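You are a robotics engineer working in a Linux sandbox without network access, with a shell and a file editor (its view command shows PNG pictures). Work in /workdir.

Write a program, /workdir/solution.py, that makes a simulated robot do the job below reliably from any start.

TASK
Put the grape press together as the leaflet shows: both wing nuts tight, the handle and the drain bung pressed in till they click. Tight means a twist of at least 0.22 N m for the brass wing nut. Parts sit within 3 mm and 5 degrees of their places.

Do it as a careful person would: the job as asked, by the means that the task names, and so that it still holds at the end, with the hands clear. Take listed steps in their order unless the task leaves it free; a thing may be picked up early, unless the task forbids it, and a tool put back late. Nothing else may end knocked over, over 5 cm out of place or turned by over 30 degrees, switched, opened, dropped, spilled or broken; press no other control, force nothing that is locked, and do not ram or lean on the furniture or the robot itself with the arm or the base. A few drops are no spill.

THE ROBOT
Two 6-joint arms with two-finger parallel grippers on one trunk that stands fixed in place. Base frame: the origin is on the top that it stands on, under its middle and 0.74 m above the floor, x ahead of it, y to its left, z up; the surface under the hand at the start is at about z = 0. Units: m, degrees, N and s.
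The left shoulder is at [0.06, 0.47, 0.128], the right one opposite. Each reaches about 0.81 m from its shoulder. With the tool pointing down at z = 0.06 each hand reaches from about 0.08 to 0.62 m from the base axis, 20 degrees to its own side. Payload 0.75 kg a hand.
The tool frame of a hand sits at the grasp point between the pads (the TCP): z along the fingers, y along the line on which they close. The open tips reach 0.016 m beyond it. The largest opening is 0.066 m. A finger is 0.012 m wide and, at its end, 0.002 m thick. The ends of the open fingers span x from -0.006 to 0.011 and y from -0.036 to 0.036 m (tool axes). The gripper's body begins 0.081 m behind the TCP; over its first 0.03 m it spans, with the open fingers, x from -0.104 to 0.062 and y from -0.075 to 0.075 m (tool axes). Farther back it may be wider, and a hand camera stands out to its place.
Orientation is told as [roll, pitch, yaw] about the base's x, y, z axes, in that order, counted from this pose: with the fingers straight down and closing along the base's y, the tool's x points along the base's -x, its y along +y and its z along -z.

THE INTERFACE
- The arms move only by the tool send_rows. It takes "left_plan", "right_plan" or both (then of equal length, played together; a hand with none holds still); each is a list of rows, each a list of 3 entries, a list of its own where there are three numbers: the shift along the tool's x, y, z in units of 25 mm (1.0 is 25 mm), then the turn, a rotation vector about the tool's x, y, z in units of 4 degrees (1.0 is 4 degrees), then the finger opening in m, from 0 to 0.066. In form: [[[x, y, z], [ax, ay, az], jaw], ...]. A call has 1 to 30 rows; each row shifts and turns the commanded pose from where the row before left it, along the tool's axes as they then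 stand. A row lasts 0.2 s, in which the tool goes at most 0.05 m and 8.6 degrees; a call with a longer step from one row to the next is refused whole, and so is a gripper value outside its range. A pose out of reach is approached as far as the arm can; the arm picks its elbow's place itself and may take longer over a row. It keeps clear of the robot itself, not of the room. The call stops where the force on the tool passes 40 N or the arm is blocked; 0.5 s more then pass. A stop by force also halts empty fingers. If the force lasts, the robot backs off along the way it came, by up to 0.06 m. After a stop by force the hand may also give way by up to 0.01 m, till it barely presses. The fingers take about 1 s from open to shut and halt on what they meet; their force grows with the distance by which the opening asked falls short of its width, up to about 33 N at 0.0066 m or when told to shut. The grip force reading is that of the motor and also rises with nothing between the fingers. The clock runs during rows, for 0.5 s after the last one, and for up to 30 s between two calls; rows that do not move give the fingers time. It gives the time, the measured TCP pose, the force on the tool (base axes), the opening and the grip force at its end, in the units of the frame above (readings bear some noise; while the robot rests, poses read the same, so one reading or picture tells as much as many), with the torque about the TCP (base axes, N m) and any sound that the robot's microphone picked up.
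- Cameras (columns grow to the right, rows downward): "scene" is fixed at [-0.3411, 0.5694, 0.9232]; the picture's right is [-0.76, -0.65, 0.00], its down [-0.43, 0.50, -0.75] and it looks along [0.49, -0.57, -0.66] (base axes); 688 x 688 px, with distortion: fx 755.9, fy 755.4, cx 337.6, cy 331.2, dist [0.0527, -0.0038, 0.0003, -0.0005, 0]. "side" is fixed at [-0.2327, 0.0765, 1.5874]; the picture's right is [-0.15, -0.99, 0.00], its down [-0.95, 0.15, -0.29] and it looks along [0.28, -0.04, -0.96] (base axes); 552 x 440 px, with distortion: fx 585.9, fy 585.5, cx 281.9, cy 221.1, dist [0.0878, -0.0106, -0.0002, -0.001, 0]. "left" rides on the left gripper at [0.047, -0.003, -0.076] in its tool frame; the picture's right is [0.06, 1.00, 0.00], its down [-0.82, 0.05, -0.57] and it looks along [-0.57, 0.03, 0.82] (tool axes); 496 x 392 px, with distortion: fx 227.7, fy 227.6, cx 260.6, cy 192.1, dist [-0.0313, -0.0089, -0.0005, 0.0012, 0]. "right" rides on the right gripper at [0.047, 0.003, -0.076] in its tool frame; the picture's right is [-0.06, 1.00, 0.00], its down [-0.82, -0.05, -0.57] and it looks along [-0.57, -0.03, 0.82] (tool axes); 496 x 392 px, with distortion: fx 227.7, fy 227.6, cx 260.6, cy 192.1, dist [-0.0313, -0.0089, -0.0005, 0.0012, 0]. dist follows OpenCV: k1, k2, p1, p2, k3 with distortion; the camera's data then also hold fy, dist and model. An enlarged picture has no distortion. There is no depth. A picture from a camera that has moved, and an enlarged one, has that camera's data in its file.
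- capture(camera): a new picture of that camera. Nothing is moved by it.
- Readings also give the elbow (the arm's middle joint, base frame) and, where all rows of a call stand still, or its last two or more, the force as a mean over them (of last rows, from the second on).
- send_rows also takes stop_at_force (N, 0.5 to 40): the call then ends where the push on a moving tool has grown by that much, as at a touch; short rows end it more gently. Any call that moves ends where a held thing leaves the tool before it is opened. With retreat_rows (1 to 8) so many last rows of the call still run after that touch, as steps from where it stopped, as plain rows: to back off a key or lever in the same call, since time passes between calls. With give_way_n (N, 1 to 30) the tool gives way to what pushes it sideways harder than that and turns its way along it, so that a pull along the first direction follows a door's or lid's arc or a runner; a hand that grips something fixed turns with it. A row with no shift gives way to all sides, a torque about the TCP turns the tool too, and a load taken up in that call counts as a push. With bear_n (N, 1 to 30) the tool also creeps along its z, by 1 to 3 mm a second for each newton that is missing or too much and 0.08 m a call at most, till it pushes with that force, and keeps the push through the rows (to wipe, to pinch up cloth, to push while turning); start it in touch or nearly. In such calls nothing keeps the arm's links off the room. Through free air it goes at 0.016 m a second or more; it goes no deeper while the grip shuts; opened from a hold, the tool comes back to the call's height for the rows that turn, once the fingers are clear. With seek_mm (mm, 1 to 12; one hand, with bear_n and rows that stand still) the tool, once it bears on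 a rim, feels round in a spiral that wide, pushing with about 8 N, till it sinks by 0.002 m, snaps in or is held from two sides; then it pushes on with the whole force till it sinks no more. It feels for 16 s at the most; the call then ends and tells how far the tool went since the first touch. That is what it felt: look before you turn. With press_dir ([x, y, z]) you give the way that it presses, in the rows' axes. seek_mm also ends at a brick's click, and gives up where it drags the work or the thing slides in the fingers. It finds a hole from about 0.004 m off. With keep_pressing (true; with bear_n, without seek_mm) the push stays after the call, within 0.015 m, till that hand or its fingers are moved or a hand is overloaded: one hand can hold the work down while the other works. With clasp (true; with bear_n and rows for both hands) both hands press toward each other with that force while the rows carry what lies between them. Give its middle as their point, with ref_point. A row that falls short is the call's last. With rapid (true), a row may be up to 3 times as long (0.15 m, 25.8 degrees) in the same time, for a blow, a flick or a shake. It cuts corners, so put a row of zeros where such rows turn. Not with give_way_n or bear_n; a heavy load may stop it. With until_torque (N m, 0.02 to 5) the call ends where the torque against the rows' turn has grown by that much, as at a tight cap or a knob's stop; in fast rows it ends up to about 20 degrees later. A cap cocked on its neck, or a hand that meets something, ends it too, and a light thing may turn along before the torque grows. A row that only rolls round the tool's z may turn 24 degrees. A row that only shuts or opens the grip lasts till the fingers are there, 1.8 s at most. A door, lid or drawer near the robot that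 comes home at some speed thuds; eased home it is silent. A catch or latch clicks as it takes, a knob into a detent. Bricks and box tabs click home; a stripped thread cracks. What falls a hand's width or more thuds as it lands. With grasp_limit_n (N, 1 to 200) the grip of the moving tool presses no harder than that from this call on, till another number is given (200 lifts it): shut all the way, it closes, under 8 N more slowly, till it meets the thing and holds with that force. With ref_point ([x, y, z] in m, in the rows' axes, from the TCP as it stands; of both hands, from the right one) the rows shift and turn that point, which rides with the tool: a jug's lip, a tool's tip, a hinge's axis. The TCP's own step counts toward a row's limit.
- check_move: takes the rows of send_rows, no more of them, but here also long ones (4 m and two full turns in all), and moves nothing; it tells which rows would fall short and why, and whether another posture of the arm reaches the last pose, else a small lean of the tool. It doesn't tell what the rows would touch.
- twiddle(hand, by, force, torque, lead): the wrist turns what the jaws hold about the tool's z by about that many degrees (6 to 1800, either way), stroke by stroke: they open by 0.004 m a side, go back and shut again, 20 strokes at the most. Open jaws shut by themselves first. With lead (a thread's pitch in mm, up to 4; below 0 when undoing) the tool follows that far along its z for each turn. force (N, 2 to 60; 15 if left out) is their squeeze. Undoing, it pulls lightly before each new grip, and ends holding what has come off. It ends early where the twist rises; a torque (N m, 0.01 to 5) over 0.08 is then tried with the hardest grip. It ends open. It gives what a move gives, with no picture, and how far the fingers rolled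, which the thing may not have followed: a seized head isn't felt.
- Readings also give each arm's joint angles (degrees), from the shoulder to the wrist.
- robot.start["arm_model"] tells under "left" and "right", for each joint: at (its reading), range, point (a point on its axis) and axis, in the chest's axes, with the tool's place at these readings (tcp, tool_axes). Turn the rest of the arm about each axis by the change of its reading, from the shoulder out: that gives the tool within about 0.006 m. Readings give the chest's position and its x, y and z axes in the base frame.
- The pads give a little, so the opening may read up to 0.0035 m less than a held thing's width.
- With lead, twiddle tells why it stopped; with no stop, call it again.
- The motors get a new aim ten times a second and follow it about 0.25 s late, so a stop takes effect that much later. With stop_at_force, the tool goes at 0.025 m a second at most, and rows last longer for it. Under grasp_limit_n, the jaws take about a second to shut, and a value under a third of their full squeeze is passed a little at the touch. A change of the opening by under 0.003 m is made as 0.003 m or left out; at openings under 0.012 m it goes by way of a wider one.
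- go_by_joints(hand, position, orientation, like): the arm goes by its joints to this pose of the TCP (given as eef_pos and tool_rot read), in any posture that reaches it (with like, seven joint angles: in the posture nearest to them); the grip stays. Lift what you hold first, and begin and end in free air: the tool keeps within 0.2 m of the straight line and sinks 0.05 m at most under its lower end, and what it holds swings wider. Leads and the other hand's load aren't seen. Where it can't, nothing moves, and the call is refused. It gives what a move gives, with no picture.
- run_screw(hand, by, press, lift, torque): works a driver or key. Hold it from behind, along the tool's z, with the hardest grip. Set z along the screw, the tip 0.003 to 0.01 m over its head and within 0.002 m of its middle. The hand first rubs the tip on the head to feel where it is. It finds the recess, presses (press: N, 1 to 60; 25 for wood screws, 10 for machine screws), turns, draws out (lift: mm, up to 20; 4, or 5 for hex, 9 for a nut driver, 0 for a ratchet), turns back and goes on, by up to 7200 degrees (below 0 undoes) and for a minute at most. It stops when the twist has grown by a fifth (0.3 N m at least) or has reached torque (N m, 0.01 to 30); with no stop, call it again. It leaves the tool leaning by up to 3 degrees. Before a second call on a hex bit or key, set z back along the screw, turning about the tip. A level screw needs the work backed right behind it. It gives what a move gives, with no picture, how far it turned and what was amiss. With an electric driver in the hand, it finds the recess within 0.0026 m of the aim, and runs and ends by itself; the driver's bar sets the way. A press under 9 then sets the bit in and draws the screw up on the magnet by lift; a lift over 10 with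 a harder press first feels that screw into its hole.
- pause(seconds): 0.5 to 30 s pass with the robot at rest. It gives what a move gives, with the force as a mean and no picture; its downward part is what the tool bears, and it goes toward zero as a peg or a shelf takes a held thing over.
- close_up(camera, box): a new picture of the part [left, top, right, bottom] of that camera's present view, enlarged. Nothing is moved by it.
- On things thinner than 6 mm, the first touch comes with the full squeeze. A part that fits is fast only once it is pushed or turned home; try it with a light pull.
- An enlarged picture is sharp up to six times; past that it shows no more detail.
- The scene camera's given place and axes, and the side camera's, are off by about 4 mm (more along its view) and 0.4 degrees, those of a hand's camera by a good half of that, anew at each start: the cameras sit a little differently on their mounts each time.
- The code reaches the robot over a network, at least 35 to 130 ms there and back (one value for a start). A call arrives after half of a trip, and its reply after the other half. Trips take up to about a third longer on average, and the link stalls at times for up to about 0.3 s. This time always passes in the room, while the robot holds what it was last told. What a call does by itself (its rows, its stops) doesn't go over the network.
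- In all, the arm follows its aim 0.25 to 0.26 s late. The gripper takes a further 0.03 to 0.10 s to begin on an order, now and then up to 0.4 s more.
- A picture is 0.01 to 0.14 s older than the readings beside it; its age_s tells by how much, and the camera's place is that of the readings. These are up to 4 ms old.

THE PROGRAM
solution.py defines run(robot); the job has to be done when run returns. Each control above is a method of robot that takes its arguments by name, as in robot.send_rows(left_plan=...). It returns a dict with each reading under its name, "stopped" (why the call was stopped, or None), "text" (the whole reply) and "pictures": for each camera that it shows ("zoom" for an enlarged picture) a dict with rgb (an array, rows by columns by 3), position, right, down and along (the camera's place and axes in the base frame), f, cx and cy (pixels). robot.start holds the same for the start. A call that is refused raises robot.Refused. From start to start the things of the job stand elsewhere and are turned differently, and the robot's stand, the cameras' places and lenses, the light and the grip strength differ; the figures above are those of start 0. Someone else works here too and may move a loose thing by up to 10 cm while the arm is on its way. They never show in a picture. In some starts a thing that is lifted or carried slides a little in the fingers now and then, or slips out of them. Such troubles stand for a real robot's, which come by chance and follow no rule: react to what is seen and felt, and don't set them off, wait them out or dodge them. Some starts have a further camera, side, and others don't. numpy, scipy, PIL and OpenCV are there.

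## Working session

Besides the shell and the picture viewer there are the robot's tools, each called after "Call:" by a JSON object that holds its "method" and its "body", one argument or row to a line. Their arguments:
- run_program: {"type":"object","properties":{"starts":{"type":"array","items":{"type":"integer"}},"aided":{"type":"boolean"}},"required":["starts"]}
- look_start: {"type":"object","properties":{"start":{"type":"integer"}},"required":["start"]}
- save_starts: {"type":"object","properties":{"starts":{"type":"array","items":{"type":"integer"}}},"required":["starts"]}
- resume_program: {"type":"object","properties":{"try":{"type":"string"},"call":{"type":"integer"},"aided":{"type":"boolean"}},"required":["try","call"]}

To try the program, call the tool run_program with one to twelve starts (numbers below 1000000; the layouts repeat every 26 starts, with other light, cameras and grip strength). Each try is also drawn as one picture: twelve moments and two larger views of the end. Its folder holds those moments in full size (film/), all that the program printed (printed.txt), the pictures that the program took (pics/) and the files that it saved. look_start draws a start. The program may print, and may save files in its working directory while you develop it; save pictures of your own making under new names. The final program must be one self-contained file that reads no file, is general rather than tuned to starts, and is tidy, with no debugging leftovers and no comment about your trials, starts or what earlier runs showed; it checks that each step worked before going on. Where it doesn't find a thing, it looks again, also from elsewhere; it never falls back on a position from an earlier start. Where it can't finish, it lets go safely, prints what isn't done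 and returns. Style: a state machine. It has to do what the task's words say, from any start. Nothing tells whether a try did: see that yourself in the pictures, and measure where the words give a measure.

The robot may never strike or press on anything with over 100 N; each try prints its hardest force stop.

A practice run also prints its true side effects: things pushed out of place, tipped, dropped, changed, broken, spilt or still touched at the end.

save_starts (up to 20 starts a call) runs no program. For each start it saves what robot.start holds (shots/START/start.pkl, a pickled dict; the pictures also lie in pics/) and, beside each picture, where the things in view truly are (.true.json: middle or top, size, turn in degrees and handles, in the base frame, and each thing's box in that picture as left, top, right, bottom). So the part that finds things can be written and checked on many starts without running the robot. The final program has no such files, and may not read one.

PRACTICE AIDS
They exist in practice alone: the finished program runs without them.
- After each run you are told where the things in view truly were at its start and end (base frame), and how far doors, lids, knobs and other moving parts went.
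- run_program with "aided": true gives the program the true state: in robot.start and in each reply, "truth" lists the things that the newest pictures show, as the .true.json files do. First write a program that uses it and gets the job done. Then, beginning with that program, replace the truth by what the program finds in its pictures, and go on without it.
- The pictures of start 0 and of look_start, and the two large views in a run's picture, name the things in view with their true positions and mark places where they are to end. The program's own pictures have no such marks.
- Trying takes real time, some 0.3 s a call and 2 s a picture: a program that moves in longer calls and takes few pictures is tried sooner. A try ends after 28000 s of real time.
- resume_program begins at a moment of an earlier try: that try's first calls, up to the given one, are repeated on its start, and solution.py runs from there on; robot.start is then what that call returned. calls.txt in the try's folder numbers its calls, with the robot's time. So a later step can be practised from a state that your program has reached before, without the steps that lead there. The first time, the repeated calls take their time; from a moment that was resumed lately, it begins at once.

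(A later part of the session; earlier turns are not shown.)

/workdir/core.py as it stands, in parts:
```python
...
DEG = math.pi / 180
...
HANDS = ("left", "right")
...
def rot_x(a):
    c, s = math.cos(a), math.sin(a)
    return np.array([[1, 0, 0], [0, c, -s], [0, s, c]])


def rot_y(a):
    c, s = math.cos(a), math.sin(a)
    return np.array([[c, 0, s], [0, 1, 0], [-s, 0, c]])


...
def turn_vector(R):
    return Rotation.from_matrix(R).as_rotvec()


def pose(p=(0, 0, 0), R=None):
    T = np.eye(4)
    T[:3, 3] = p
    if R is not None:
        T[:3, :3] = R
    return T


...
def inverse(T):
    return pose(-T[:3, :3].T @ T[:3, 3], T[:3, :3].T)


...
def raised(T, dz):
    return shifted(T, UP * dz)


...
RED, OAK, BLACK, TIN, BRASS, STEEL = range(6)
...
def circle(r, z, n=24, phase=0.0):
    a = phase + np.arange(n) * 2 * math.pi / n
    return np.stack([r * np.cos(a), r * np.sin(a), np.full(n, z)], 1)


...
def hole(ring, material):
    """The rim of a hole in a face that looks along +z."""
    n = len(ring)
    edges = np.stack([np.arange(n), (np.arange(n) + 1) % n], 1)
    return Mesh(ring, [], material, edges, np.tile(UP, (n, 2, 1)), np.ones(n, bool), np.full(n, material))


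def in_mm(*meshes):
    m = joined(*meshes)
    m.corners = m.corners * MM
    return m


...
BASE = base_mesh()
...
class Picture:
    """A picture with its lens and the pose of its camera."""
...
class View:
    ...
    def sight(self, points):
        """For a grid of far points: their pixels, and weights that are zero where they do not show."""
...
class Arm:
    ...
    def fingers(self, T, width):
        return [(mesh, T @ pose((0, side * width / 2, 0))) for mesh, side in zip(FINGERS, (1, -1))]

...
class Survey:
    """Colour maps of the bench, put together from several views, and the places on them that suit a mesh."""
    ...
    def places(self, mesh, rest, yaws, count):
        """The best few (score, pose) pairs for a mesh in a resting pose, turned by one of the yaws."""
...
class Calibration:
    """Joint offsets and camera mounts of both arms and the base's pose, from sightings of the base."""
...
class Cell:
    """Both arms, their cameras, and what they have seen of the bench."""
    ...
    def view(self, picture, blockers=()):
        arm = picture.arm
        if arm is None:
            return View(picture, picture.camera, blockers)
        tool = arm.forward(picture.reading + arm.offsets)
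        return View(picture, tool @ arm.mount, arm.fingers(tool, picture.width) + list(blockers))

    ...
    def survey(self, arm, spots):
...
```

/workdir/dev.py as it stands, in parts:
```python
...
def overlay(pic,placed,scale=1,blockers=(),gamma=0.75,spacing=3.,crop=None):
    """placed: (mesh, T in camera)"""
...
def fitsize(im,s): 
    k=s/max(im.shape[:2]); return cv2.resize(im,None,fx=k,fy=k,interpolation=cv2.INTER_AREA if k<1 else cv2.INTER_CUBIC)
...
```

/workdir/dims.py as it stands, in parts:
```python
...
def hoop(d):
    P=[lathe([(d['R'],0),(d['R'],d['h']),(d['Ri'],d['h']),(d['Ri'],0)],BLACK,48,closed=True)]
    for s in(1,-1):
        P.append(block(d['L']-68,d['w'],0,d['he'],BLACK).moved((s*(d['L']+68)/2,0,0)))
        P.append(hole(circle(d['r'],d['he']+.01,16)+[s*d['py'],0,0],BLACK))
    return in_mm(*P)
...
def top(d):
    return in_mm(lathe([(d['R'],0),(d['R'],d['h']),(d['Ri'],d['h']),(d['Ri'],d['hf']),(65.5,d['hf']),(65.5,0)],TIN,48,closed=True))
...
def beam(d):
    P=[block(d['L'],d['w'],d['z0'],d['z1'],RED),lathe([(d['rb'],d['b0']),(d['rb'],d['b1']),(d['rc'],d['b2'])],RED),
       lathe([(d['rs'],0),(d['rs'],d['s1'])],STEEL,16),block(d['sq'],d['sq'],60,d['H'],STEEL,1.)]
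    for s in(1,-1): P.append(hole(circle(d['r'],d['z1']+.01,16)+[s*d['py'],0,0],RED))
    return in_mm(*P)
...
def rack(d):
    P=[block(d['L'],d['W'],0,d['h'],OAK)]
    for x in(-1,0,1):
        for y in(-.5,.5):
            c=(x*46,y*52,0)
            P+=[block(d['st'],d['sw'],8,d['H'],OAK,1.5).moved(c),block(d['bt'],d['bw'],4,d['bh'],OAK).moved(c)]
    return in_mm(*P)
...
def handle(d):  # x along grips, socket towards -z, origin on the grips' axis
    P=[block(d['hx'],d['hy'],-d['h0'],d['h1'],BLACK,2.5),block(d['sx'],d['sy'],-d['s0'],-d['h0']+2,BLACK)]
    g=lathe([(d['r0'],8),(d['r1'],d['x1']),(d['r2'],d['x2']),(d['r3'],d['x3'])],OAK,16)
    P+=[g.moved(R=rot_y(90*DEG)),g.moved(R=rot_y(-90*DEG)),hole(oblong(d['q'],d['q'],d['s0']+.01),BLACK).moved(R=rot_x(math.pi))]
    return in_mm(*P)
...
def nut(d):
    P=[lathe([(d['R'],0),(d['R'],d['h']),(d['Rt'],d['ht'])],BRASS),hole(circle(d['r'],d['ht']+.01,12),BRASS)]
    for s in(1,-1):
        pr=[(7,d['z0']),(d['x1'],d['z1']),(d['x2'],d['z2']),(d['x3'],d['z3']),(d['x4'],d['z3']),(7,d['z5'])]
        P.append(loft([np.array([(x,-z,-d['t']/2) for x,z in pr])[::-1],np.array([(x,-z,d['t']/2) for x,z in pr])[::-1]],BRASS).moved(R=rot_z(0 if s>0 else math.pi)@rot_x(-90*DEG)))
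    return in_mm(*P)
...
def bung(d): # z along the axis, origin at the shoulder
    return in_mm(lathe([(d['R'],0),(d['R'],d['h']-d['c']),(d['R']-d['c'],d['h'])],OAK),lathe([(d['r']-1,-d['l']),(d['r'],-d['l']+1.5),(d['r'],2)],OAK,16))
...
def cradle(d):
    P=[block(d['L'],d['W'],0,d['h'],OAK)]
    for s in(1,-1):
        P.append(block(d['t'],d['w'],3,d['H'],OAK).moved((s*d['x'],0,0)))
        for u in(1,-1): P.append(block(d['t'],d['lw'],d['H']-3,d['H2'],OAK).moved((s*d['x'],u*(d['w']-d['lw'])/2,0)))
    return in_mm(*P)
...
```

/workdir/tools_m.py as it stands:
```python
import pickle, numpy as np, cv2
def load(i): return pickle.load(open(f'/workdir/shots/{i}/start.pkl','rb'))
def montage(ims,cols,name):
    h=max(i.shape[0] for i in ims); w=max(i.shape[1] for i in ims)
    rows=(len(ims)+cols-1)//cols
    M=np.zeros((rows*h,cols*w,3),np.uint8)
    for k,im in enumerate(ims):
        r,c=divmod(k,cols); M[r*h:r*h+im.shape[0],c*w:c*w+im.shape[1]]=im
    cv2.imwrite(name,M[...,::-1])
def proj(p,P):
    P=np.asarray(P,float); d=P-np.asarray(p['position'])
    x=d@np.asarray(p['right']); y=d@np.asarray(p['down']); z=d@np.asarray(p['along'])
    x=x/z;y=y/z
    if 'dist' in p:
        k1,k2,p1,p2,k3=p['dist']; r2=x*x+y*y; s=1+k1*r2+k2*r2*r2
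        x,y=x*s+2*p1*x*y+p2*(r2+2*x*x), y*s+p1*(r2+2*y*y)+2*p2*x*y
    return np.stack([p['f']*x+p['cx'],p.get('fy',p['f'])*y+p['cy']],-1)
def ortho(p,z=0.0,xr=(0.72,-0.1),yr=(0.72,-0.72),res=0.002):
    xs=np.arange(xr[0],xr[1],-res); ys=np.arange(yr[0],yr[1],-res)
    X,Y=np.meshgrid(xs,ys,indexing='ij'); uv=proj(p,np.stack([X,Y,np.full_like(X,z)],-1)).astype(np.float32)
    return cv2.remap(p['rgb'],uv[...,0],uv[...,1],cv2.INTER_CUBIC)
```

```bash
cd /workdir
grep -h "cal\|base" runs/012_*/log.txt | cut -c1-170; python3 - <<'E'
from dev import *
ims=[]
for s in (5,8,23):
    z=pickle.load(open(f'runs/006_start{s}/z.pkl','rb'))
    print([k for k in z if isinstance(k,tuple)])
    for k in z:
        if isinstance(k,tuple) and any(n in k[1] for n in('nut','bung','handle')):
            ims.append(fitsize((255*(z[k]['rgb']/255.)**.7).astype(np.uint8),220))
montage(ims,7,'tmp/a.png')
E
```

```text
base [ 0.29 -0.09  0.01] 0.7616013565954689 3.2567395
cal 7 [-0.02 -0.33 -0.19 -0.8  -0.67  0.13] [ 2.54 -0.37 -2.15  0.11  0.05  0.  ] [ 294.4  -101.19   -0.03] 0.17276696113291326
cal 7 [ 1.52  0.07 -0.11 -3.38 -1.7  -5.34] [-0.56  0.59  2.59  0.03  0.02 -0.06] [ 297.45 -101.08   -0.43] 0.5716131173833766
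base [0.3 0.  0. ] 0.7656521744945154 3.126921331
cal 7 [ 0.5  -0.31  0.51  1.23  1.91 -0.62] [-3.36  0.39  2.88 -0.17  0.17 -0.01] [292.02   5.29  -0.16] 0.34172247282694673
cal 7 [ 0.93 -0.23  0.11 -0.88 -0.22  2.36] [ 0.43 -0.43  0.9  -0.19  0.1   0.03] [289.55   3.15  -0.53] 0.2756435735230692
base [0.29 0.1  0.  ] 0.743524406943038 2.935292754
cal 7 [ 0.35 -0.27 -0.04 -2.25 -0.17 -2.25] [-1.26  0.48  0.7   0.09  0.06 -0.03] [293.99  95.79  -0.15] -0.18170723814415324
cal 7 [-0.35 -0.06  0.18 -0.56  1.12 -0.93] [-2.25 -0.55 -0.9   0.15  0.07 -0.  ] [296.17  97.55   0.03] 0.018981487815977787
base [0.29 0.1  0.  ] 0.8111172565285674 3.2778910970000004
cal 7 [ 0.39 -0.04  0.23 -1.4   1.3  -0.4 ] [ 0.67 -0.67 -2.64 -0.19 -0.17  0.  ] [289.4   97.95  -0.42] -0.33315320375349694
cal 7 [ 0.76  0.32 -0.46 -2.98  2.4   2.48] [ 3.45 -0.6  -4.72  0.08 -0.05  0.04] [290.62  98.65  -0.53] -0.14782935648231904
base [ 0.29 -0.1   0.  ] 0.7815588525330215 3.0508575570000005
cal 7 [-0.03 -0.   -0.43  0.83  1.75 -1.2 ] [-1.04  0.83  1.74  0.03  0.08 -0.02] [293.65 -99.73   0.22] 0.3276251102443369
cal 7 [-0.36 -0.11  0.22  0.92  0.37 -1.75] [ 0.84 -0.42 -0.56 -0.3  -0.11 -0.01] [293.25 -99.96  -0.4 ] 0.24443635881819475
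base [ 0.29  0.1  -0.  ] 0.7664369569596724 3.1221335729999997
cal 7 [-0.22 -0.22 -0.11 -0.92  0.02  4.29] [ 2.35  1.14 -1.84 -0.22 -0.29  0.03] [292.6   98.74  -0.17] -0.05299868778592515
cal 7 [ 0.13 -0.41  0.45  1.24 -2.2  -3.2 ] [-1.03 -1.35  1.41 -0.04  0.04 -0.02] [295.7  101.04   0.04] 0.31823367937832425
base [0.3 0.1 0. ] 0.7603915067972062 2.978311018
cal 7 [-0.39 -0.14 -0.12  2.39  0.8  -1.46] [-3.23  0.51  2.8  -0.14 -0.17 -0.02] [294.27 104.98  -0.01] 0.5204442090491657
cal 7 [ 2.17  0.69 -1.07 -4.3  -1.47 -5.31] [-1.81 -1.35  5.9  -0.08 -0.18 -0.04] [294.39 104.36  -0.36] 0.8003722948277032
base [ 0.3 -0.1  0. ] 0.7166128488589302 3.2465451180000002
cal 7 [ 0.21  0.07 -0.04  0.18  0.33  2.21] [ 2.15 -2.2   2.17 -0.05 -0.19  0.05] [295.02 -99.76   0.01] -0.25824154253347553
cal 7 [ 0.   -0.52  0.41  0.42 -0.59 -3.83] [-0.41 -0.5   4.31  0.03  0.15 -0.03] [ 294.94 -100.33   -0.27] -0.2490486449395055
base [ 0.29 -0.11  0.  ] 0.7855613915751611 2.8477186670000005
cal 7 [-0.67  0.26 -0.32  2.32  0.92  2.21] [ 1.24  1.02  1.18  0.03 -0.25  0.01] [291.08 -99.11   0.05] -0.5864146087037043
cal 7 [ 0.42 -0.24  0.34 -1.18  0.22  4.11] [-1.3   0.8   1.25 -0.38 -0.27  0.03] [ 292.54 -101.53   -0.67] -0.3296375770219192
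base [ 0.3  -0.14  0.01] 0.783149684937234 3.041189772
cal 7 [-0.3   0.41 -0.77  0.02 -3.27 -2.69] [-2.84 -0.34  4.4   0.03 -0.09 -0.02] [ 306.75 -151.23    0.28] -0.6029865189802306
cal 7 [ 0.22  0.07  0.25 -4.73  0.95 -1.07] [ 0.49  0.26  3.    0.04  0.   -0.01] [ 297.22 -157.91   -0.31] -1.316862243206192
base [ 0.29 -0.05 -0.  ] 0.7517669659692013 3.0368360349999994
cal 7 [ 1.21 -0.81  0.19 -5.66 -0.33 -4.77] [ 0.02  0.17 -0.66  0.04 -0.02 -0.05] [290.21 -56.59   0.05] -0.34074671435513615
cal 7 [-1.31 -0.27 -0.14  1.39  2.98 -1.63] [-2.07 -1.38  0.93 -0.26 -0.22 -0.  ] [291.68 -53.37   0.69] -0.5952346246604533
base [0.3  0.1  0.01] 0.7390793928007778 3.1801416070000004
cal 7 [ 0.07 -0.13  0.02  1.09  0.92  0.77] [ 0.3   0.54 -2.   -0.05  0.06  0.  ] [293.81 100.51   0.08] 0.11142750365475293
cal 7 [ 0.04 -0.91  0.9   0.42 -0.61 -0.84] [-2.29 -0.89 -0.03 -0.09 -0.05  0.  ] [292.35 100.05   0.32] -0.3200221019813504
[('scene', 'all'), ('scene', 'base'), ('scene', 'base2'), ('scene', 'handle'), ('scene', 'cradle'), ('scene', 'nut1'), ('scene', 'nut2'), ('scene', 'bung'), ('scene', 'eared'), ('scene', 'top'), ('scene', 'press'), ('scene', 'rackL'), ('scene', 'rackR'), ('side', 'all'), ('side', 'base'), ('side', 'base2'), ('side', 'handle'), ('side', 'cradle'), ('side', 'nut1'), ('side', 'nut2'), ('side', 'bung'), ('side', 'eared'), ('side', 'top'), ('side', 'press'), ('side', 'rackL'), ('side', 'rackR')]
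[('scene', 'all'), ('scene', 'base'), ('scene', 'base2'), ('scene', 'handle'), ('scene', 'cradle'), ('scene', 'nut1'), ('scene', 'nut2'), ('scene', 'bung'), ('scene', 'eared'), ('scene', 'top'), ('scene', 'press'), ('scene', 'rackL'), ('scene', 'rackR'), ('side', 'all'), ('side', 'base'), ('side', 'base2'), ('side', 'handle'), ('side', 'cradle'), ('side', 'nut1'), ('side', 'nut2'), ('side', 'bung'), ('side', 'eared'), ('side', 'top'), ('side', 'press'), ('side', 'rackL'), ('side', 'rackR')]
[('scene', 'all'), ('scene', 'base'), ('scene', 'base2'), ('scene', 'handle'), ('scene', 'cradle'), ('scene', 'nut1'), ('scene', 'nut2'), ('scene', 'bung'), ('scene', 'eared'), ('scene', 'top'), ('scene', 'press'), ('scene', 'rackL'), ('scene', 'rackR'), ('side', 'all'), ('side', 'base'), ('side', 'base2'), ('side', 'handle'), ('side', 'cradle'), ('side', 'nut1'), ('side', 'nut2'), ('side', 'bung'), ('side', 'eared'), ('side', 'top'), ('side', 'press'), ('side', 'rackL'), ('side', 'rackR')]
```

View /workdir/tmp/a.png

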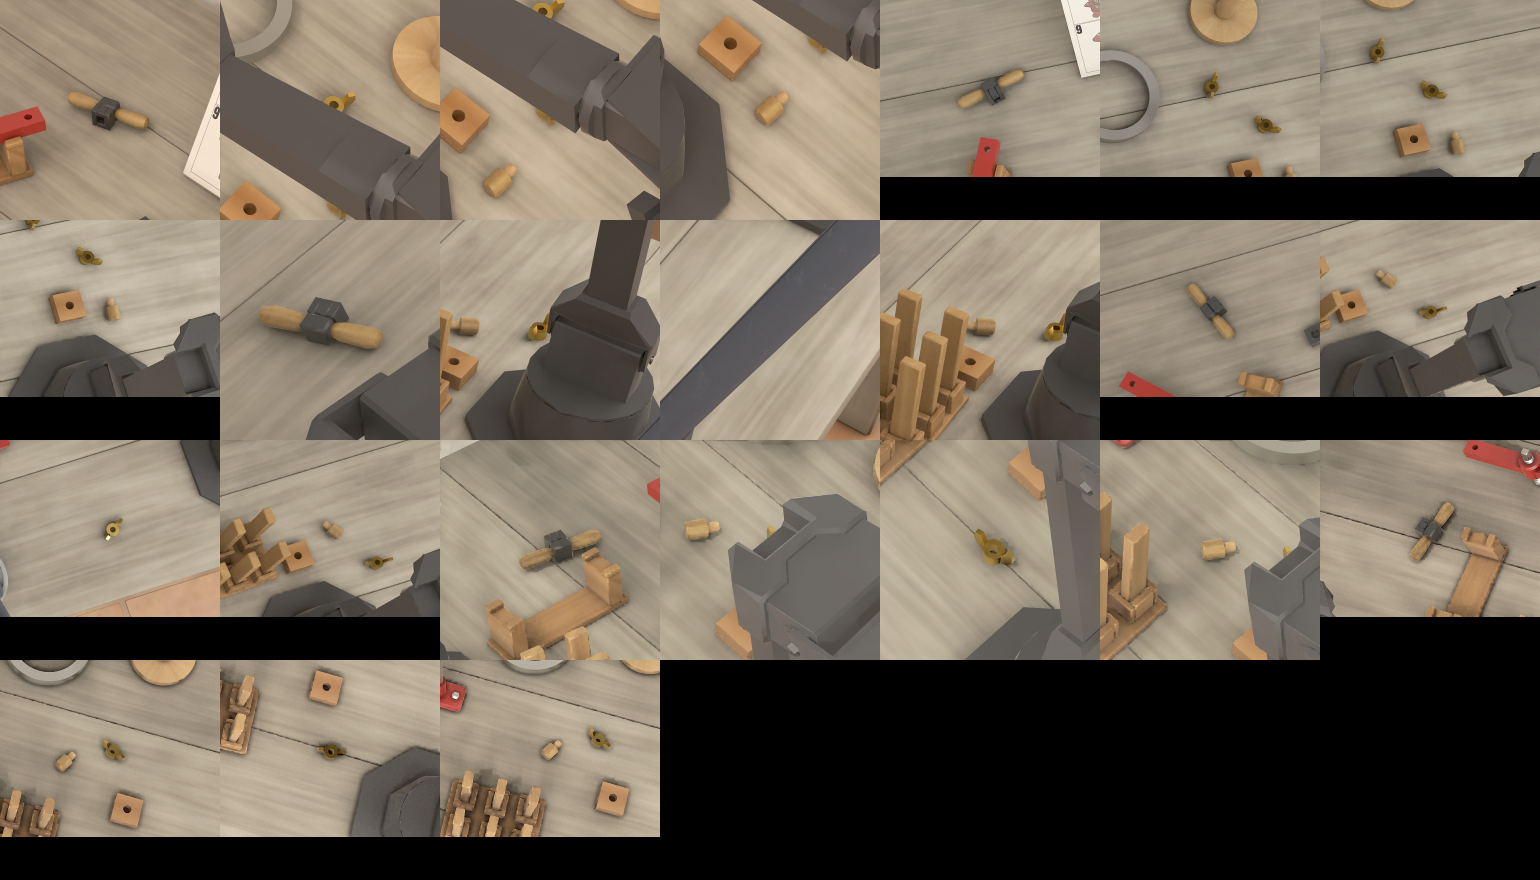

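```bash
cd /workdir && cat >> dev.py <<'E'
class Fake:
    def __init__(self,start): self.start=start
def survey_cell(s):
    import glob
    d=pickle.load(open(glob.glob(f'/workdir/runs/012_start{s}/survey.pkl')[0],'rb'))
    c=Cell(Fake(d['start']))
    for a,m,v in zip(c.arms,d['mounts'],d['x'][:24].reshape(2,12)): a.nominal_mount=m; a.offsets=v[:6]; a.mount_error=v[6:]
    c.calibration=Calibration(c.arms,d['base'])
    c.pictures=[unraw(r,c) for r in d['pics']]
    return c
def unraw(r,c):
    p=Picture(r,r['camera'])
    if r['hand']: p.arm=c.arms[HANDS.index(r['hand'])]; p.reading=r['reading']; p.width=r['width']
    return p
def bright(rgb,g=.7): return (255*(rgb/255.)**g).astype(np.uint8)
E
cat > tmp/o1.py <<'E'
from dev import *
import sys
ims=[]
for s in map(int,sys.argv[1:]):
    c=survey_cell(s); views=[c.view(p) for p in c.pictures]
    G=np.stack(np.meshgrid(np.arange(0.66,-0.1,-0.002),np.arange(0.76,-0.76,-0.002),indexing='ij'),-1)
    P=np.concatenate([G,np.full(G.shape[:2]+(1,),0.008)],2)
    best=np.zeros(G.shape[:2]); im=np.zeros(G.shape[:2]+(3,),np.uint8)
    for v in views:
        uv,w=v.sight(P); col=cv2.remap(np.clip(np.exp(v.picture.log)*150,0,255).astype(np.uint8),uv,None,cv2.INTER_LINEAR)
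        im[w>best]=col[w>best]; best=np.maximum(best,w)
    ims.append(im)
montage(ims,2,'tmp/a.png')
E
PYTHONPATH=. python3 tmp/o1.py 2 5 6 9 14 23
```

```text
Traceback (most recent call last):
  File "/workdir/tmp/o1.py", line 1, in <module>
    from dev import *
  File "/workdir/dev.py", line 1, in <module>
    from core import *
  File "/workdir/core.py", line 10, in <module>
    import cv2
ModuleNotFoundError: No module named 'cv2'
```

View /workdir/tmp/a.png

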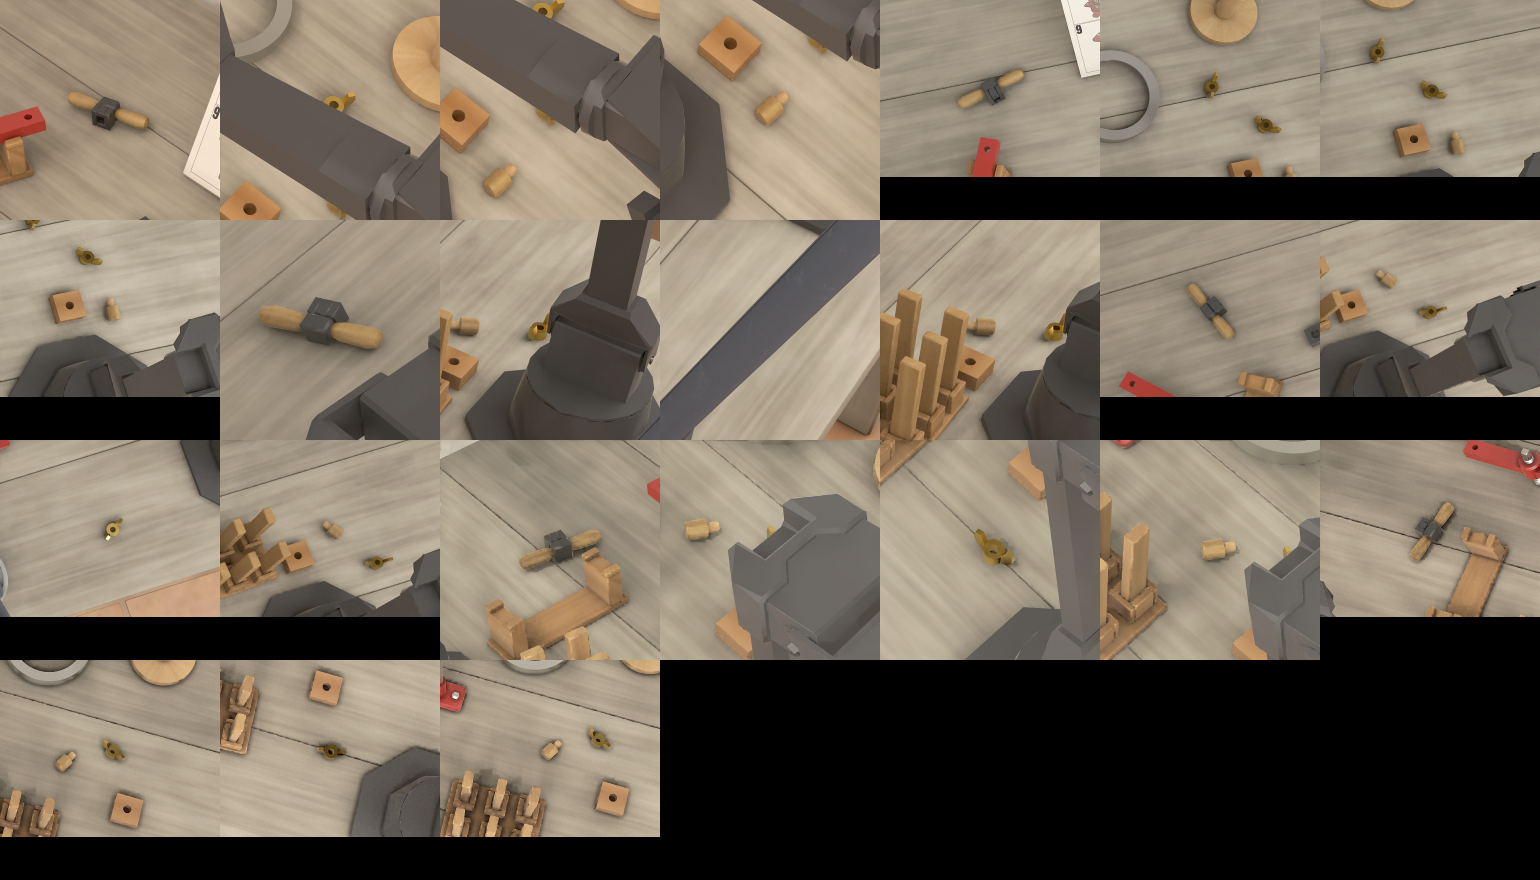

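```bash
cd /workdir && echo $PYTHONPATH && cat > py <<'E'
#!/bin/bash
cd /workdir; PYTHONPATH=/workdir:$PYTHONPATH exec python3 "$@"
E
chmod +x py; ./py tmp/o1.py 2 5 6 9 14 23 && echo ok
```

```text
ok
```

View /workdir/tmp/a.png

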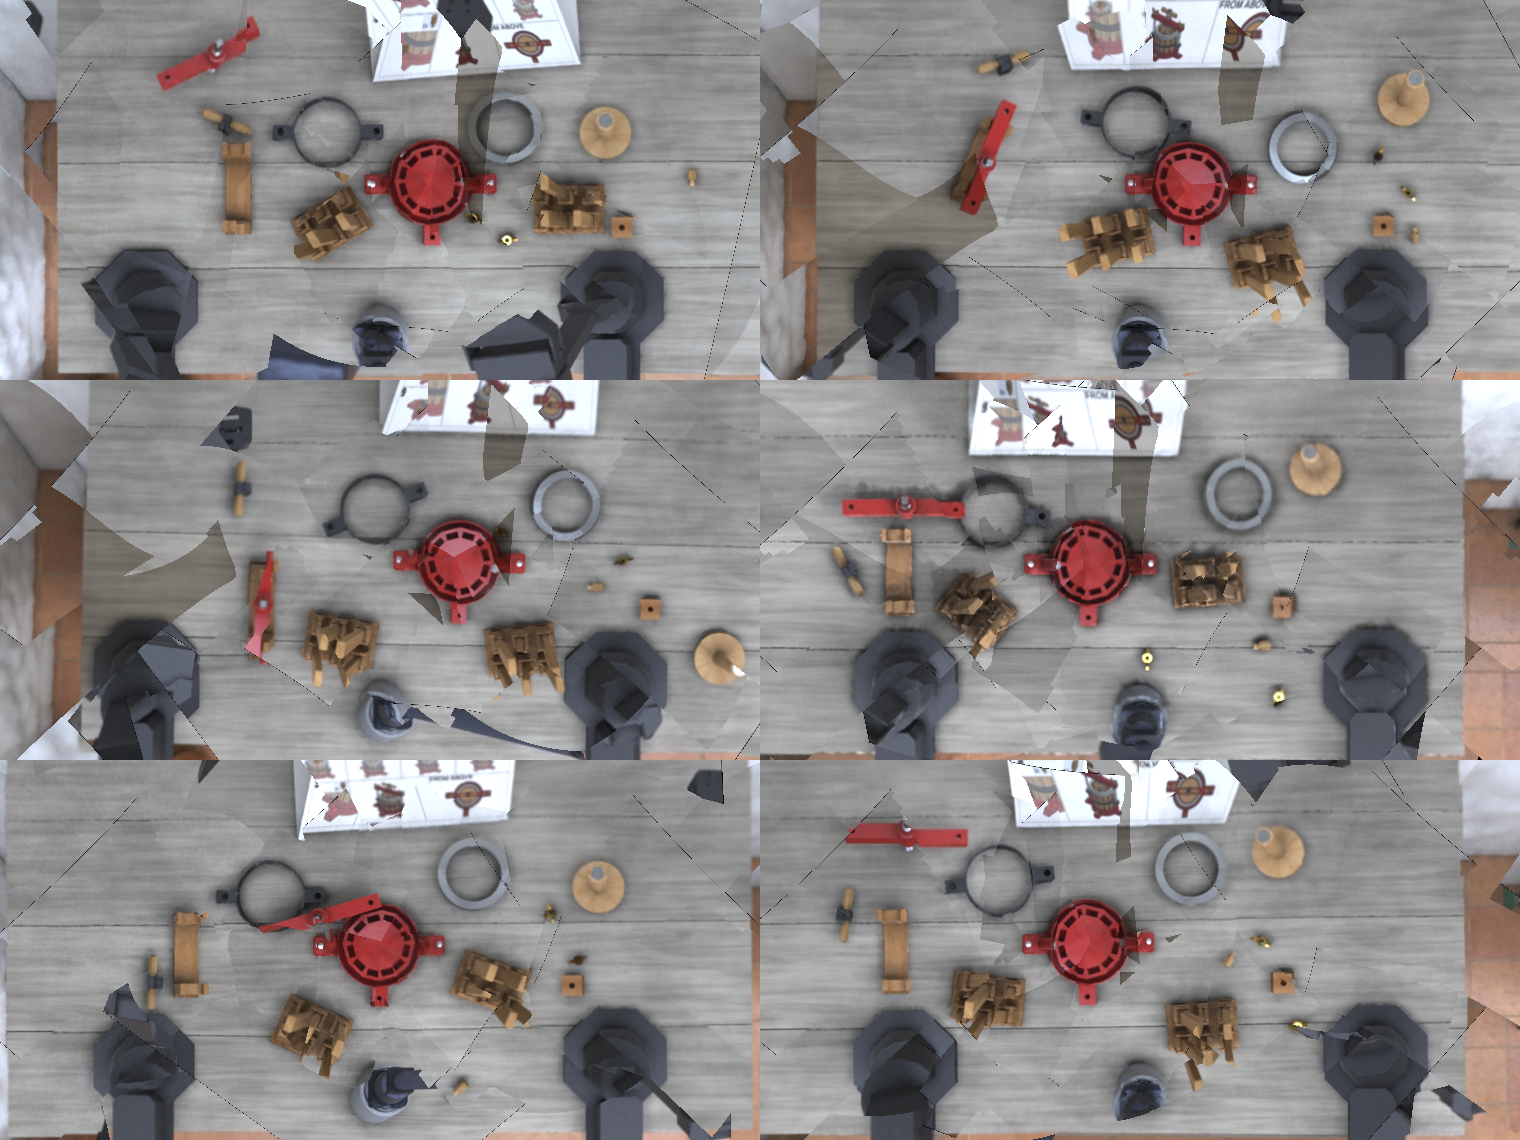

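```bash
cd /workdir && cat > tmp/d1.py <<'E'
from dev import *
import dims,sys,time
D=dims.D
D['hoop']=dict(R=69.5,Ri=66,h=16,he=16,L=108,w=26,r=6.8,py=94)
D['top']=dict(R=69.5,h=19,Ri=54.6,hf=16)
D['beam']=dict(L=220,w=26,z0=38.5,z1=54,rb=17,b0=33,b1=60,rc=14,b2=62,rs=8,s1=72,sq=10.4,H=87,r=4.5,py=94)
D['rack']=dict(L=136,W=97,h=8,st=12,sw=23,H=123,bt=29.7,bw=36.8,bh=28)
BLOCK=in_mm(block(40,40,0,20,OAK),hole(circle(5.3,20,16),OAK))
I=np.eye(4)
K=dict(rack=(dims.rack(D['rack']),[I],18,180,2),beam=(dims.beam(D['beam']),[I,raised(I,.012)],36,180,1),hoop=(dims.hoop(D['hoop']),[I],18,180,1),top=(dims.top(D['top']),[I],1,180,1),
 follower=(dims.follower(D['follower']),[I],1,180,1),cradle=(dims.cradle(D['cradle']),[I],18,180,1),handle=(dims.handle(D['handle']),[pose((0,0,.012),rot_x(90*DEG))],24,360,1),
 block=(BLOCK,[I],4,90,1),nut=(dims.nut(D['nut']),[I],9,180,2),bung=(dims.bung(D['bung']),[pose((0,0,.009),rot_y(90*DEG))],12,360,1))
out={}
for s in map(int,sys.argv[1:]):
    c=survey_cell(s); views=[c.view(p) for p in c.pictures]; sv=Survey(views); known=[(BASE,c.calibration.base)]; out[s]={}
    print('start',s)
    for name,(mesh,rests,ny,per,n) in K.items():
        t=time.process_time()
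        cand=sorted([x for r in rests for x in sv.places(mesh,r,np.arange(ny)*per/ny*DEG,8)],key=lambda x:-x[0])
        print('  %-8s'%name,' '.join('%.2f(%.0f,%.0f)'%(sc,T[0,3]*1e3,T[1,3]*1e3) for sc,T in cand[:6]),'%.1fs'%(time.process_time()-t))
        out[s][name]=cand
pickle.dump(out,open('tmp/cand.pkl','wb'))
E
./py tmp/d1.py 2 5 14 23
```

```text
start 2
  rack     0.82(244,-376) 0.79(212,100) 0.62(224,84) 0.60(244,-356) 0.56(200,120) 0.56(248,-396) 0.7s
  beam     0.77(524,340) 0.74(516,336) 0.68(508,356) 0.65(516,360) 0.65(532,320) 0.64(524,316) 1.1s
  hoop     0.73(396,108) 0.39(4,540) 0.38(56,-504) 0.37(8,428) 0.37(8,520) 0.37(52,504) 0.3s
  top      0.65(400,-248) 0.39(576,-336) 0.38(560,-48) 0.38(568,-168) 0.37(576,-312) 0.35(572,-292) 0.2s
  follower 0.86(392,-448) 0.63(244,-400) 0.62(232,68) 0.61(248,-348) 0.54(196,124) 0.52(244,-420) 0.2s
  cradle   0.82(276,284) 0.67(296,284) 0.65(256,284) 0.61(324,284) 0.58(224,-364) 0.58(188,96) 0.5s
  handle   0.62(412,308) 0.45(-92,584) 0.45(140,656) 0.45(24,656) 0.45(188,656) 0.45(76,656) 0.4s
  block    0.93(212,-480) 0.62(220,-424) 0.61(272,-424) 0.61(216,280) 0.60(344,292) 0.57(216,300) 0.0s
  nut      0.58(180,-252) 0.51(224,-184) 0.10(180,-232) 0.10(308,-628) 0.08(400,276) 0.08(432,344) 0.4s
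  bung     0.82(300,-628) 0.81(404,280) 0.78(428,336) 0.68(220,-484) 0.67(200,-484) 0.65(232,656) 0.1s
start 5
  rack     0.79(184,48) 0.74(144,-244) 0.61(188,28) 0.58(140,-224) 0.57(180,68) 0.55(456,-524) 0.6s
  beam     0.79(336,324) 0.75(336,324) 0.71(356,316) 0.71(316,332) 0.63(296,340) 0.63(376,308) 1.0s
  hoop     0.61(412,8) 0.39(8,428) 0.38(52,432) 0.37(-84,564) 0.37(4,408) 0.37(52,-432) 0.3s
  top      0.74(364,-324) 0.41(576,-36) 0.41(572,80) 0.37(572,-220) 0.36(576,-56) 0.36(572,48) 0.2s
  follower 0.88(456,-524) 0.64(192,20) 0.61(140,-216) 0.57(180,68) 0.53(436,-524) 0.53(156,-272) 0.2s
  cradle   0.60(168,-252) 0.59(164,-228) 0.58(208,64) 0.55(208,44) 0.55(160,52) 0.53(164,32) 0.5s
  handle   0.63(532,276) 0.52(-92,-684) 0.44(-92,-664) 0.41(516,264) 0.41(-92,-704) 0.38(-92,-644) 0.4s
  block    0.89(212,-484) 0.59(-88,-716) 0.57(-80,-640) 0.57(224,4) 0.56(172,-4) 0.54(112,-200) 0.0s
  nut      0.62(272,-536) 0.44(348,-476) 0.13(288,-524) 0.12(368,-480) 0.09(544,236) 0.09(260,-552) 0.4s
  bung     0.83(192,-548) 0.80(544,244) 0.79(524,304) 0.75(-92,-720) 0.72(220,-488) 0.69(196,-484) 0.0s
start 14
  rack     0.79(216,-220) 0.75(124,136) 0.62(224,-200) 0.58(208,-240) 0.54(204,-204) 0.54(100,124) 0.6s
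  beam     0.75(348,120) 0.63(344,140) 0.63(352,100) 0.59(344,116) 0.57(336,160) 0.54(360,80) 1.0s
  hoop     0.55(388,220) 0.39(8,-412) 0.39(4,416) 0.38(56,-428) 0.37(28,-408) 0.37(8,532) 0.2s
  top      0.66(428,-184) 0.39(572,104) 0.36(572,-32) 0.36(568,80) 0.35(576,-12) 0.33(576,-188) 0.2s
  follower 0.85(404,-436) 0.62(224,-192) 0.57(112,104) 0.57(204,-248) 0.55(136,160) 0.50(384,-436) 0.2s
  cradle   0.82(272,388) 0.69(252,388) 0.67(292,388) 0.63(232,388) 0.59(312,388) 0.58(144,136) 0.4s
  handle   0.58(216,456) 0.50(-92,356) 0.50(-92,-352) 0.49(-92,-260) 0.48(-92,276) 0.48(-92,-280) 0.3s
  block    0.84(212,-384) 0.72(-80,-716) 0.60(208,392) 0.58(336,384) 0.56(208,-160) 0.55(132,80) 0.0s
  nut      0.45(352,-340) 0.45(260,-392) 0.14(372,-340) 0.08(336,-352) 0.08(256,-372) 0.06(264,-412) 0.3s
  bung     0.76(-88,-720) 0.73(-92,396) 0.71(-92,-224) 0.71(-92,-388) 0.70(248,456) 0.70(-92,352) 0.0s
start 23
  rack     0.77(128,-124) 0.76(180,304) 0.61(128,-104) 0.60(180,284) 0.60(184,324) 0.58(120,-144) 0.6s
  beam     0.83(488,464) 0.81(476,460) 0.71(476,440) 0.71(476,480) 0.71(488,444) 0.70(488,484) 1.0s
  hoop     0.65(420,284) 0.38(8,-416) 0.37(-32,452) 0.37(8,536) 0.37(8,428) 0.37(76,-504) 0.2s
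  top      0.64(436,-100) 0.36(576,184) 0.34(576,164) 0.33(576,48) 0.30(576,-60) 0.30(580,68) 0.2s
  follower 0.78(472,-276) 0.63(176,276) 0.63(128,-96) 0.58(132,-152) 0.55(184,332) 0.53(176,256) 0.2s
  cradle   0.82(280,492) 0.71(260,492) 0.65(300,492) 0.64(204,312) 0.63(240,492) 0.63(152,-112) 0.5s
  handle   0.67(348,584) 0.43(-92,268) 0.42(-92,248) 0.41(-92,228) 0.41(-92,288) 0.41(-92,200) 0.4s
  block    0.74(220,-280) 0.64(340,492) 0.63(212,488) 0.60(-80,-720) 0.58(160,-68) 0.56(152,256) 0.0s
  nut      0.53(296,-244) 0.50(128,-308) 0.17(132,-328) 0.16(300,-224) 0.10(292,-264) 0.09(388,580) 0.3s
  bung     0.83(320,592) 0.83(380,580) 0.79(264,-180) 0.68(216,-272) 0.66(-92,-724) 0.65(204,240) 0.0s
```

```bash
cd /workdir && cat > tmp/f4.py <<'E'
from dev import *
ims=[]
for s,h in ((2,0),(5,1)):
    c=survey_cell(s); a=c.arms[h]; ps=[p for p in c.pictures if p.arm is a]
    med=np.percentile(np.stack([p.rgb for p in ps]),75,axis=0).astype(np.uint8)
    p=ps[0]; p.rgb=med
    print(a.nominal_mount[:3,3]*1e3,p.width,p.f,p.centre)
    im=overlay(p,[(m,inverse(a.nominal_mount)@T) for m,T in a.fingers(np.eye(4),p.width)],scale=3,gamma=.5,spacing=12)
    ims.append(im[330:1000])
montage(ims,1,'tmp/a.png')
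E
./py tmp/f4.py
```

```text
[ 45.94  -3.72 -75.35] 0.0661 [227.7 227.6] [260.6 192.1]
[ 46.57   2.35 -75.02] 0.066 [227.7 227.6] [260.6 192.1]
```

View /workdir/tmp/a.png

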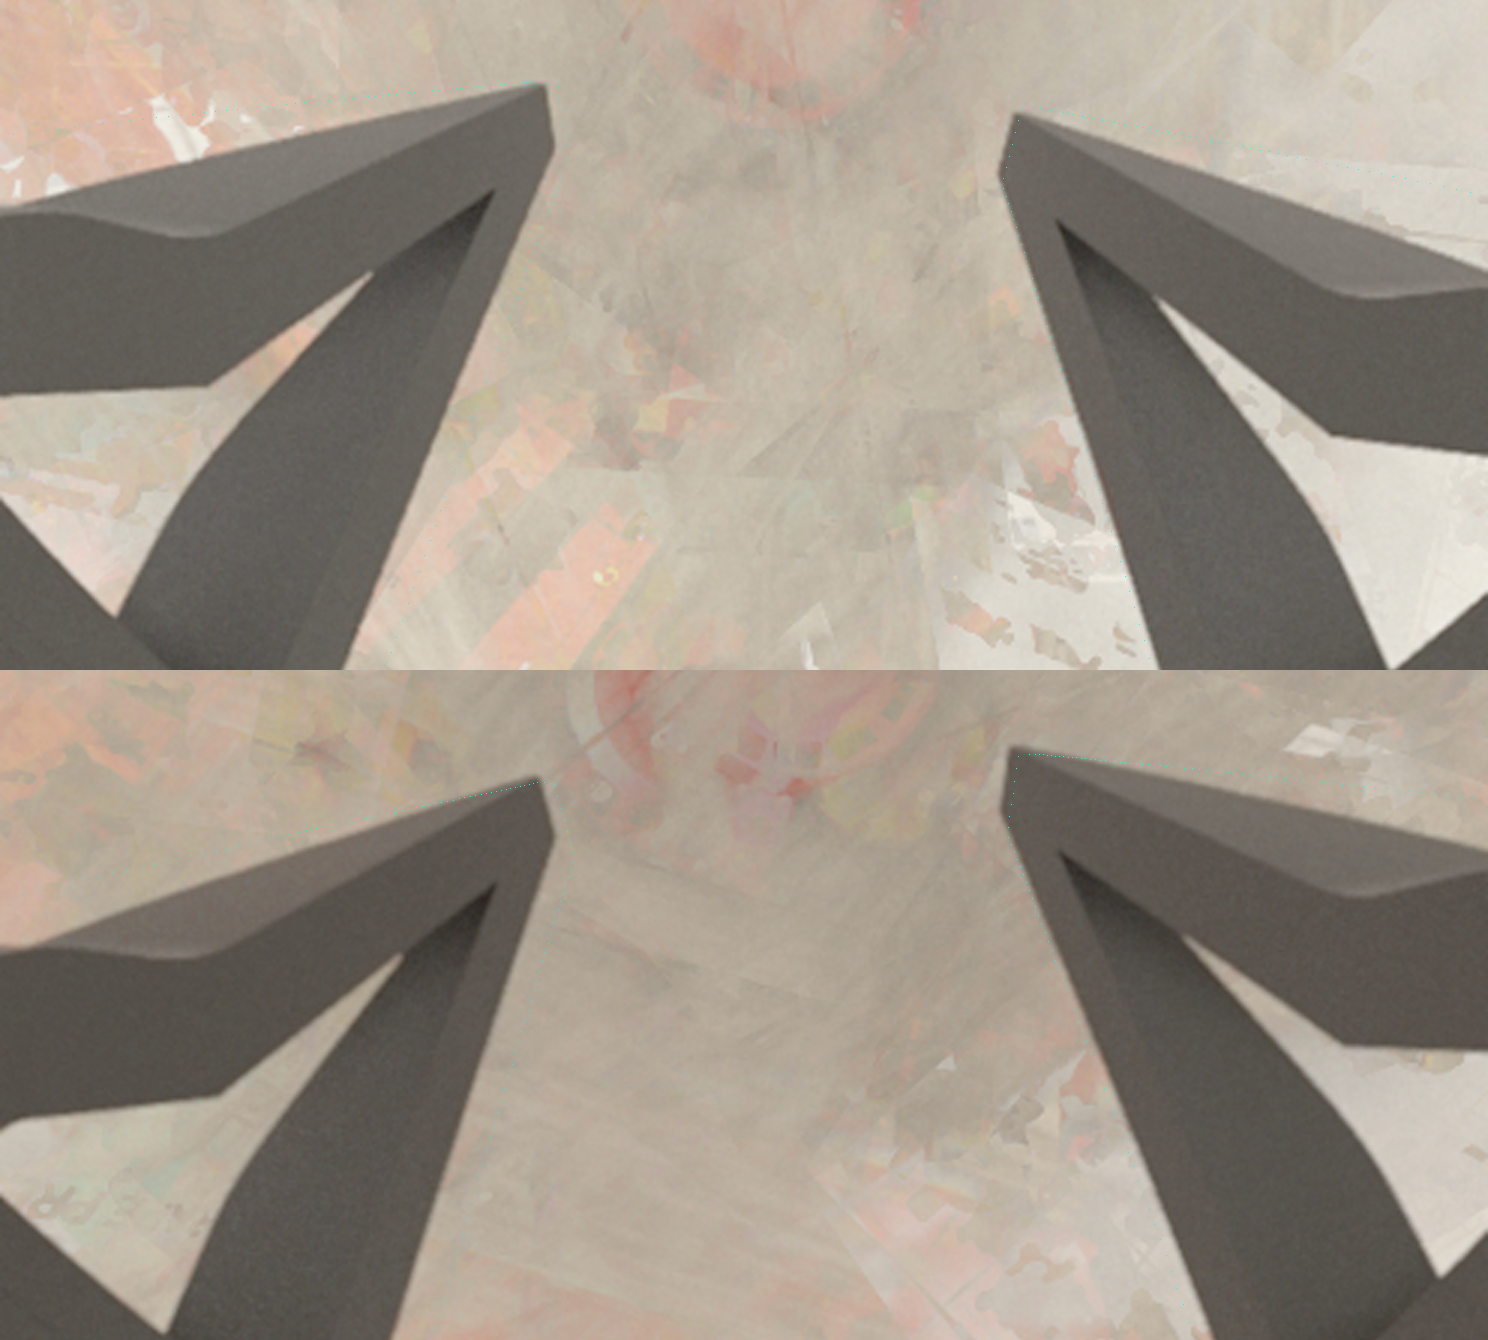

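```bash
cd /workdir && cat > tmp/f5.py <<'E'
from dev import *
S=[2,3,5,6,7,9,12,14,16,19,22,23]; meds={}
for s in S:
    c=survey_cell(s)
    for a in c.arms:
        ps=[p for p in c.pictures if p.arm is a]
        med=np.percentile(np.stack([p.rgb for p in ps]),75,axis=0).astype(np.uint8); p=ps[0]
        meds[s,a.hand]=(dict(rgb=med,f=p.f[0],fy=p.f[1],cx=p.centre[0],cy=p.centre[1],dist=p.dist),a.nominal_mount,a.mount_error,p.width)
        g=med.mean(2); dark=g<(np.percentile(g[200:230,100:130],20)+np.median(g[150:300,240:280]))/2
        L=dark[130:200,150:225]; R=dark[130:200,295:370]
        def tip(M,sg):
            ys,xs=np.nonzero(M); k=np.argmax(sg*xs); return xs[k],ys.min()
        print(s,a.hand[0],a.nominal_mount[:3,3]*1e3,turn_vector(a.nominal_mount[:3,:3])/DEG,'err',a.mount_error[:3]*1e3,tip(L,1),tip(R,-1),p.f[0])
pickle.dump(meds,open('tmp/meds.pkl','wb'))
E
./py tmp/f5.py | sed 's/np.int64//g'
```

```text
2 l [ 45.94  -3.72 -75.35] [-28.15 -26.37  83.73] err [-1.1   0.86  1.89] ((34), (8)) ((38), (18)) 227.7
2 r [ 46.59   3.35 -75.07] [-26.91 -28.54  90.36] err [ 0.84 -0.42 -0.56] ((38), (20)) ((39), (11)) 227.7
3 l [ 48.35  -3.82 -75.68] [-28.1  -26.48  83.66] err [ 2.17 -2.22  2.51] ((41), (15)) ((43), (24)) 227.7
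3 r [ 46.88   2.45 -75.28] [-26.92 -28.59  90.26] err [-0.41 -0.5   4.31] ((37), (22)) ((43), (13)) 227.7
5 l [ 48.6   -3.23 -75.6 ] [-28.13 -26.55  83.71] err [1.36 0.9  2.91] ((35), (12)) ((37), (21)) 227.7
5 r [ 46.57   2.35 -75.02] [-26.89 -28.59  90.25] err [-1.3   0.8   1.25] ((34), (15)) ((38), (5)) 227.7
6 l [ 46.2   -2.84 -75.36] [-28.18 -26.4   83.6 ] err [-2.63 -0.31  5.85] ((35), (5)) ((43), (16)) 227.7
6 r [ 47.31   3.09 -75.21] [-26.95 -28.56  90.22] err [0.49 0.26 3.  ] ((73), (1)) ((40), (13)) 227.7
7 l [ 46.66  -1.76 -75.41] [-28.05 -26.41  83.64] err [ 0.06  0.19 -2.51] ((38), (9)) ((37), (19)) 227.7
7 r [ 47.44   2.92 -75.32] [-26.79 -28.46  90.3 ] err [-2.07 -1.38  0.93] ((37), (14)) ((44), (4)) 227.7
9 l [ 47.07  -4.08 -75.3 ] [-27.98 -26.44  83.71] err [ 0.22  0.34 -2.37] ((37), (9)) ((35), (18)) 227.7
9 r [ 46.34   2.82 -75.14] [-26.7  -28.55  90.36] err [-2.29 -0.89 -0.03] ((41), (14)) ((43), (5)) 227.7
12 l [ 48.27  -1.85 -75.72] [-28.08 -26.43  83.64] err [ 2.61 -0.41 -1.31] ((40), (13)) ((36), (22)) 227.7
12 r [ 47.37   2.51 -74.95] [-26.84 -28.56  90.3 ] err [-0.56  0.59  2.59] ((36), (19)) ((40), (10)) 227.7
14 l [ 47.44  -1.68 -75.19] [-28.04 -26.4   83.62] err [-3.63  0.35  3.48] ((32), (3)) ((40), (13)) 227.7
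14 r [ 47.52   2.8  -74.95] [-26.83 -28.48  90.23] err [ 0.43 -0.43  0.9 ] ((40), (19)) ((40), (10)) 227.7
16 l [ 46.88  -3.69 -75.6 ] [-28.18 -26.46  83.65] err [-1.32  0.35  0.42] ((35), (8)) ((39), (18)) 227.7
16 r [ 46.97   3.16 -75.26] [-26.92 -28.56  90.29] err [-2.25 -0.55 -0.9 ] ((38), (14)) ((42), (5)) 227.7
19 l [ 47.31  -3.81 -75.57] [-28.19 -26.5   83.56] err [ 0.67 -0.68 -2.59] ((40), (9)) ((38), (18)) 227.7
19 r [ 46.79   2.86 -75.24] [-26.94 -28.63  90.17] err [ 3.45 -0.6  -4.72] ((45), (19)) ((38), (11)) 227.7
22 l [ 47.32  -1.45 -75.5 ] [-28.09 -26.51  83.62] err [ 2.28  1.11 -2.1 ] ((35), (11)) ((32), (19)) 227.7
22 r [ 47.42   2.76 -74.85] [-26.89 -28.51  90.23] err [-1.03 -1.35  1.41] ((39), (19)) ((45), (9)) 227.7
23 l [ 47.56  -1.59 -75.4 ] [-28.09 -26.3   83.63] err [-3.12  0.76  3.33] ((32), (3)) ((40), (12)) 227.7
23 r [ 47.53   2.52 -74.91] [-26.89 -28.42  90.25] err [-1.81 -1.35  5.9 ] ((38), (17)) ((47), (7)) 227.7
```

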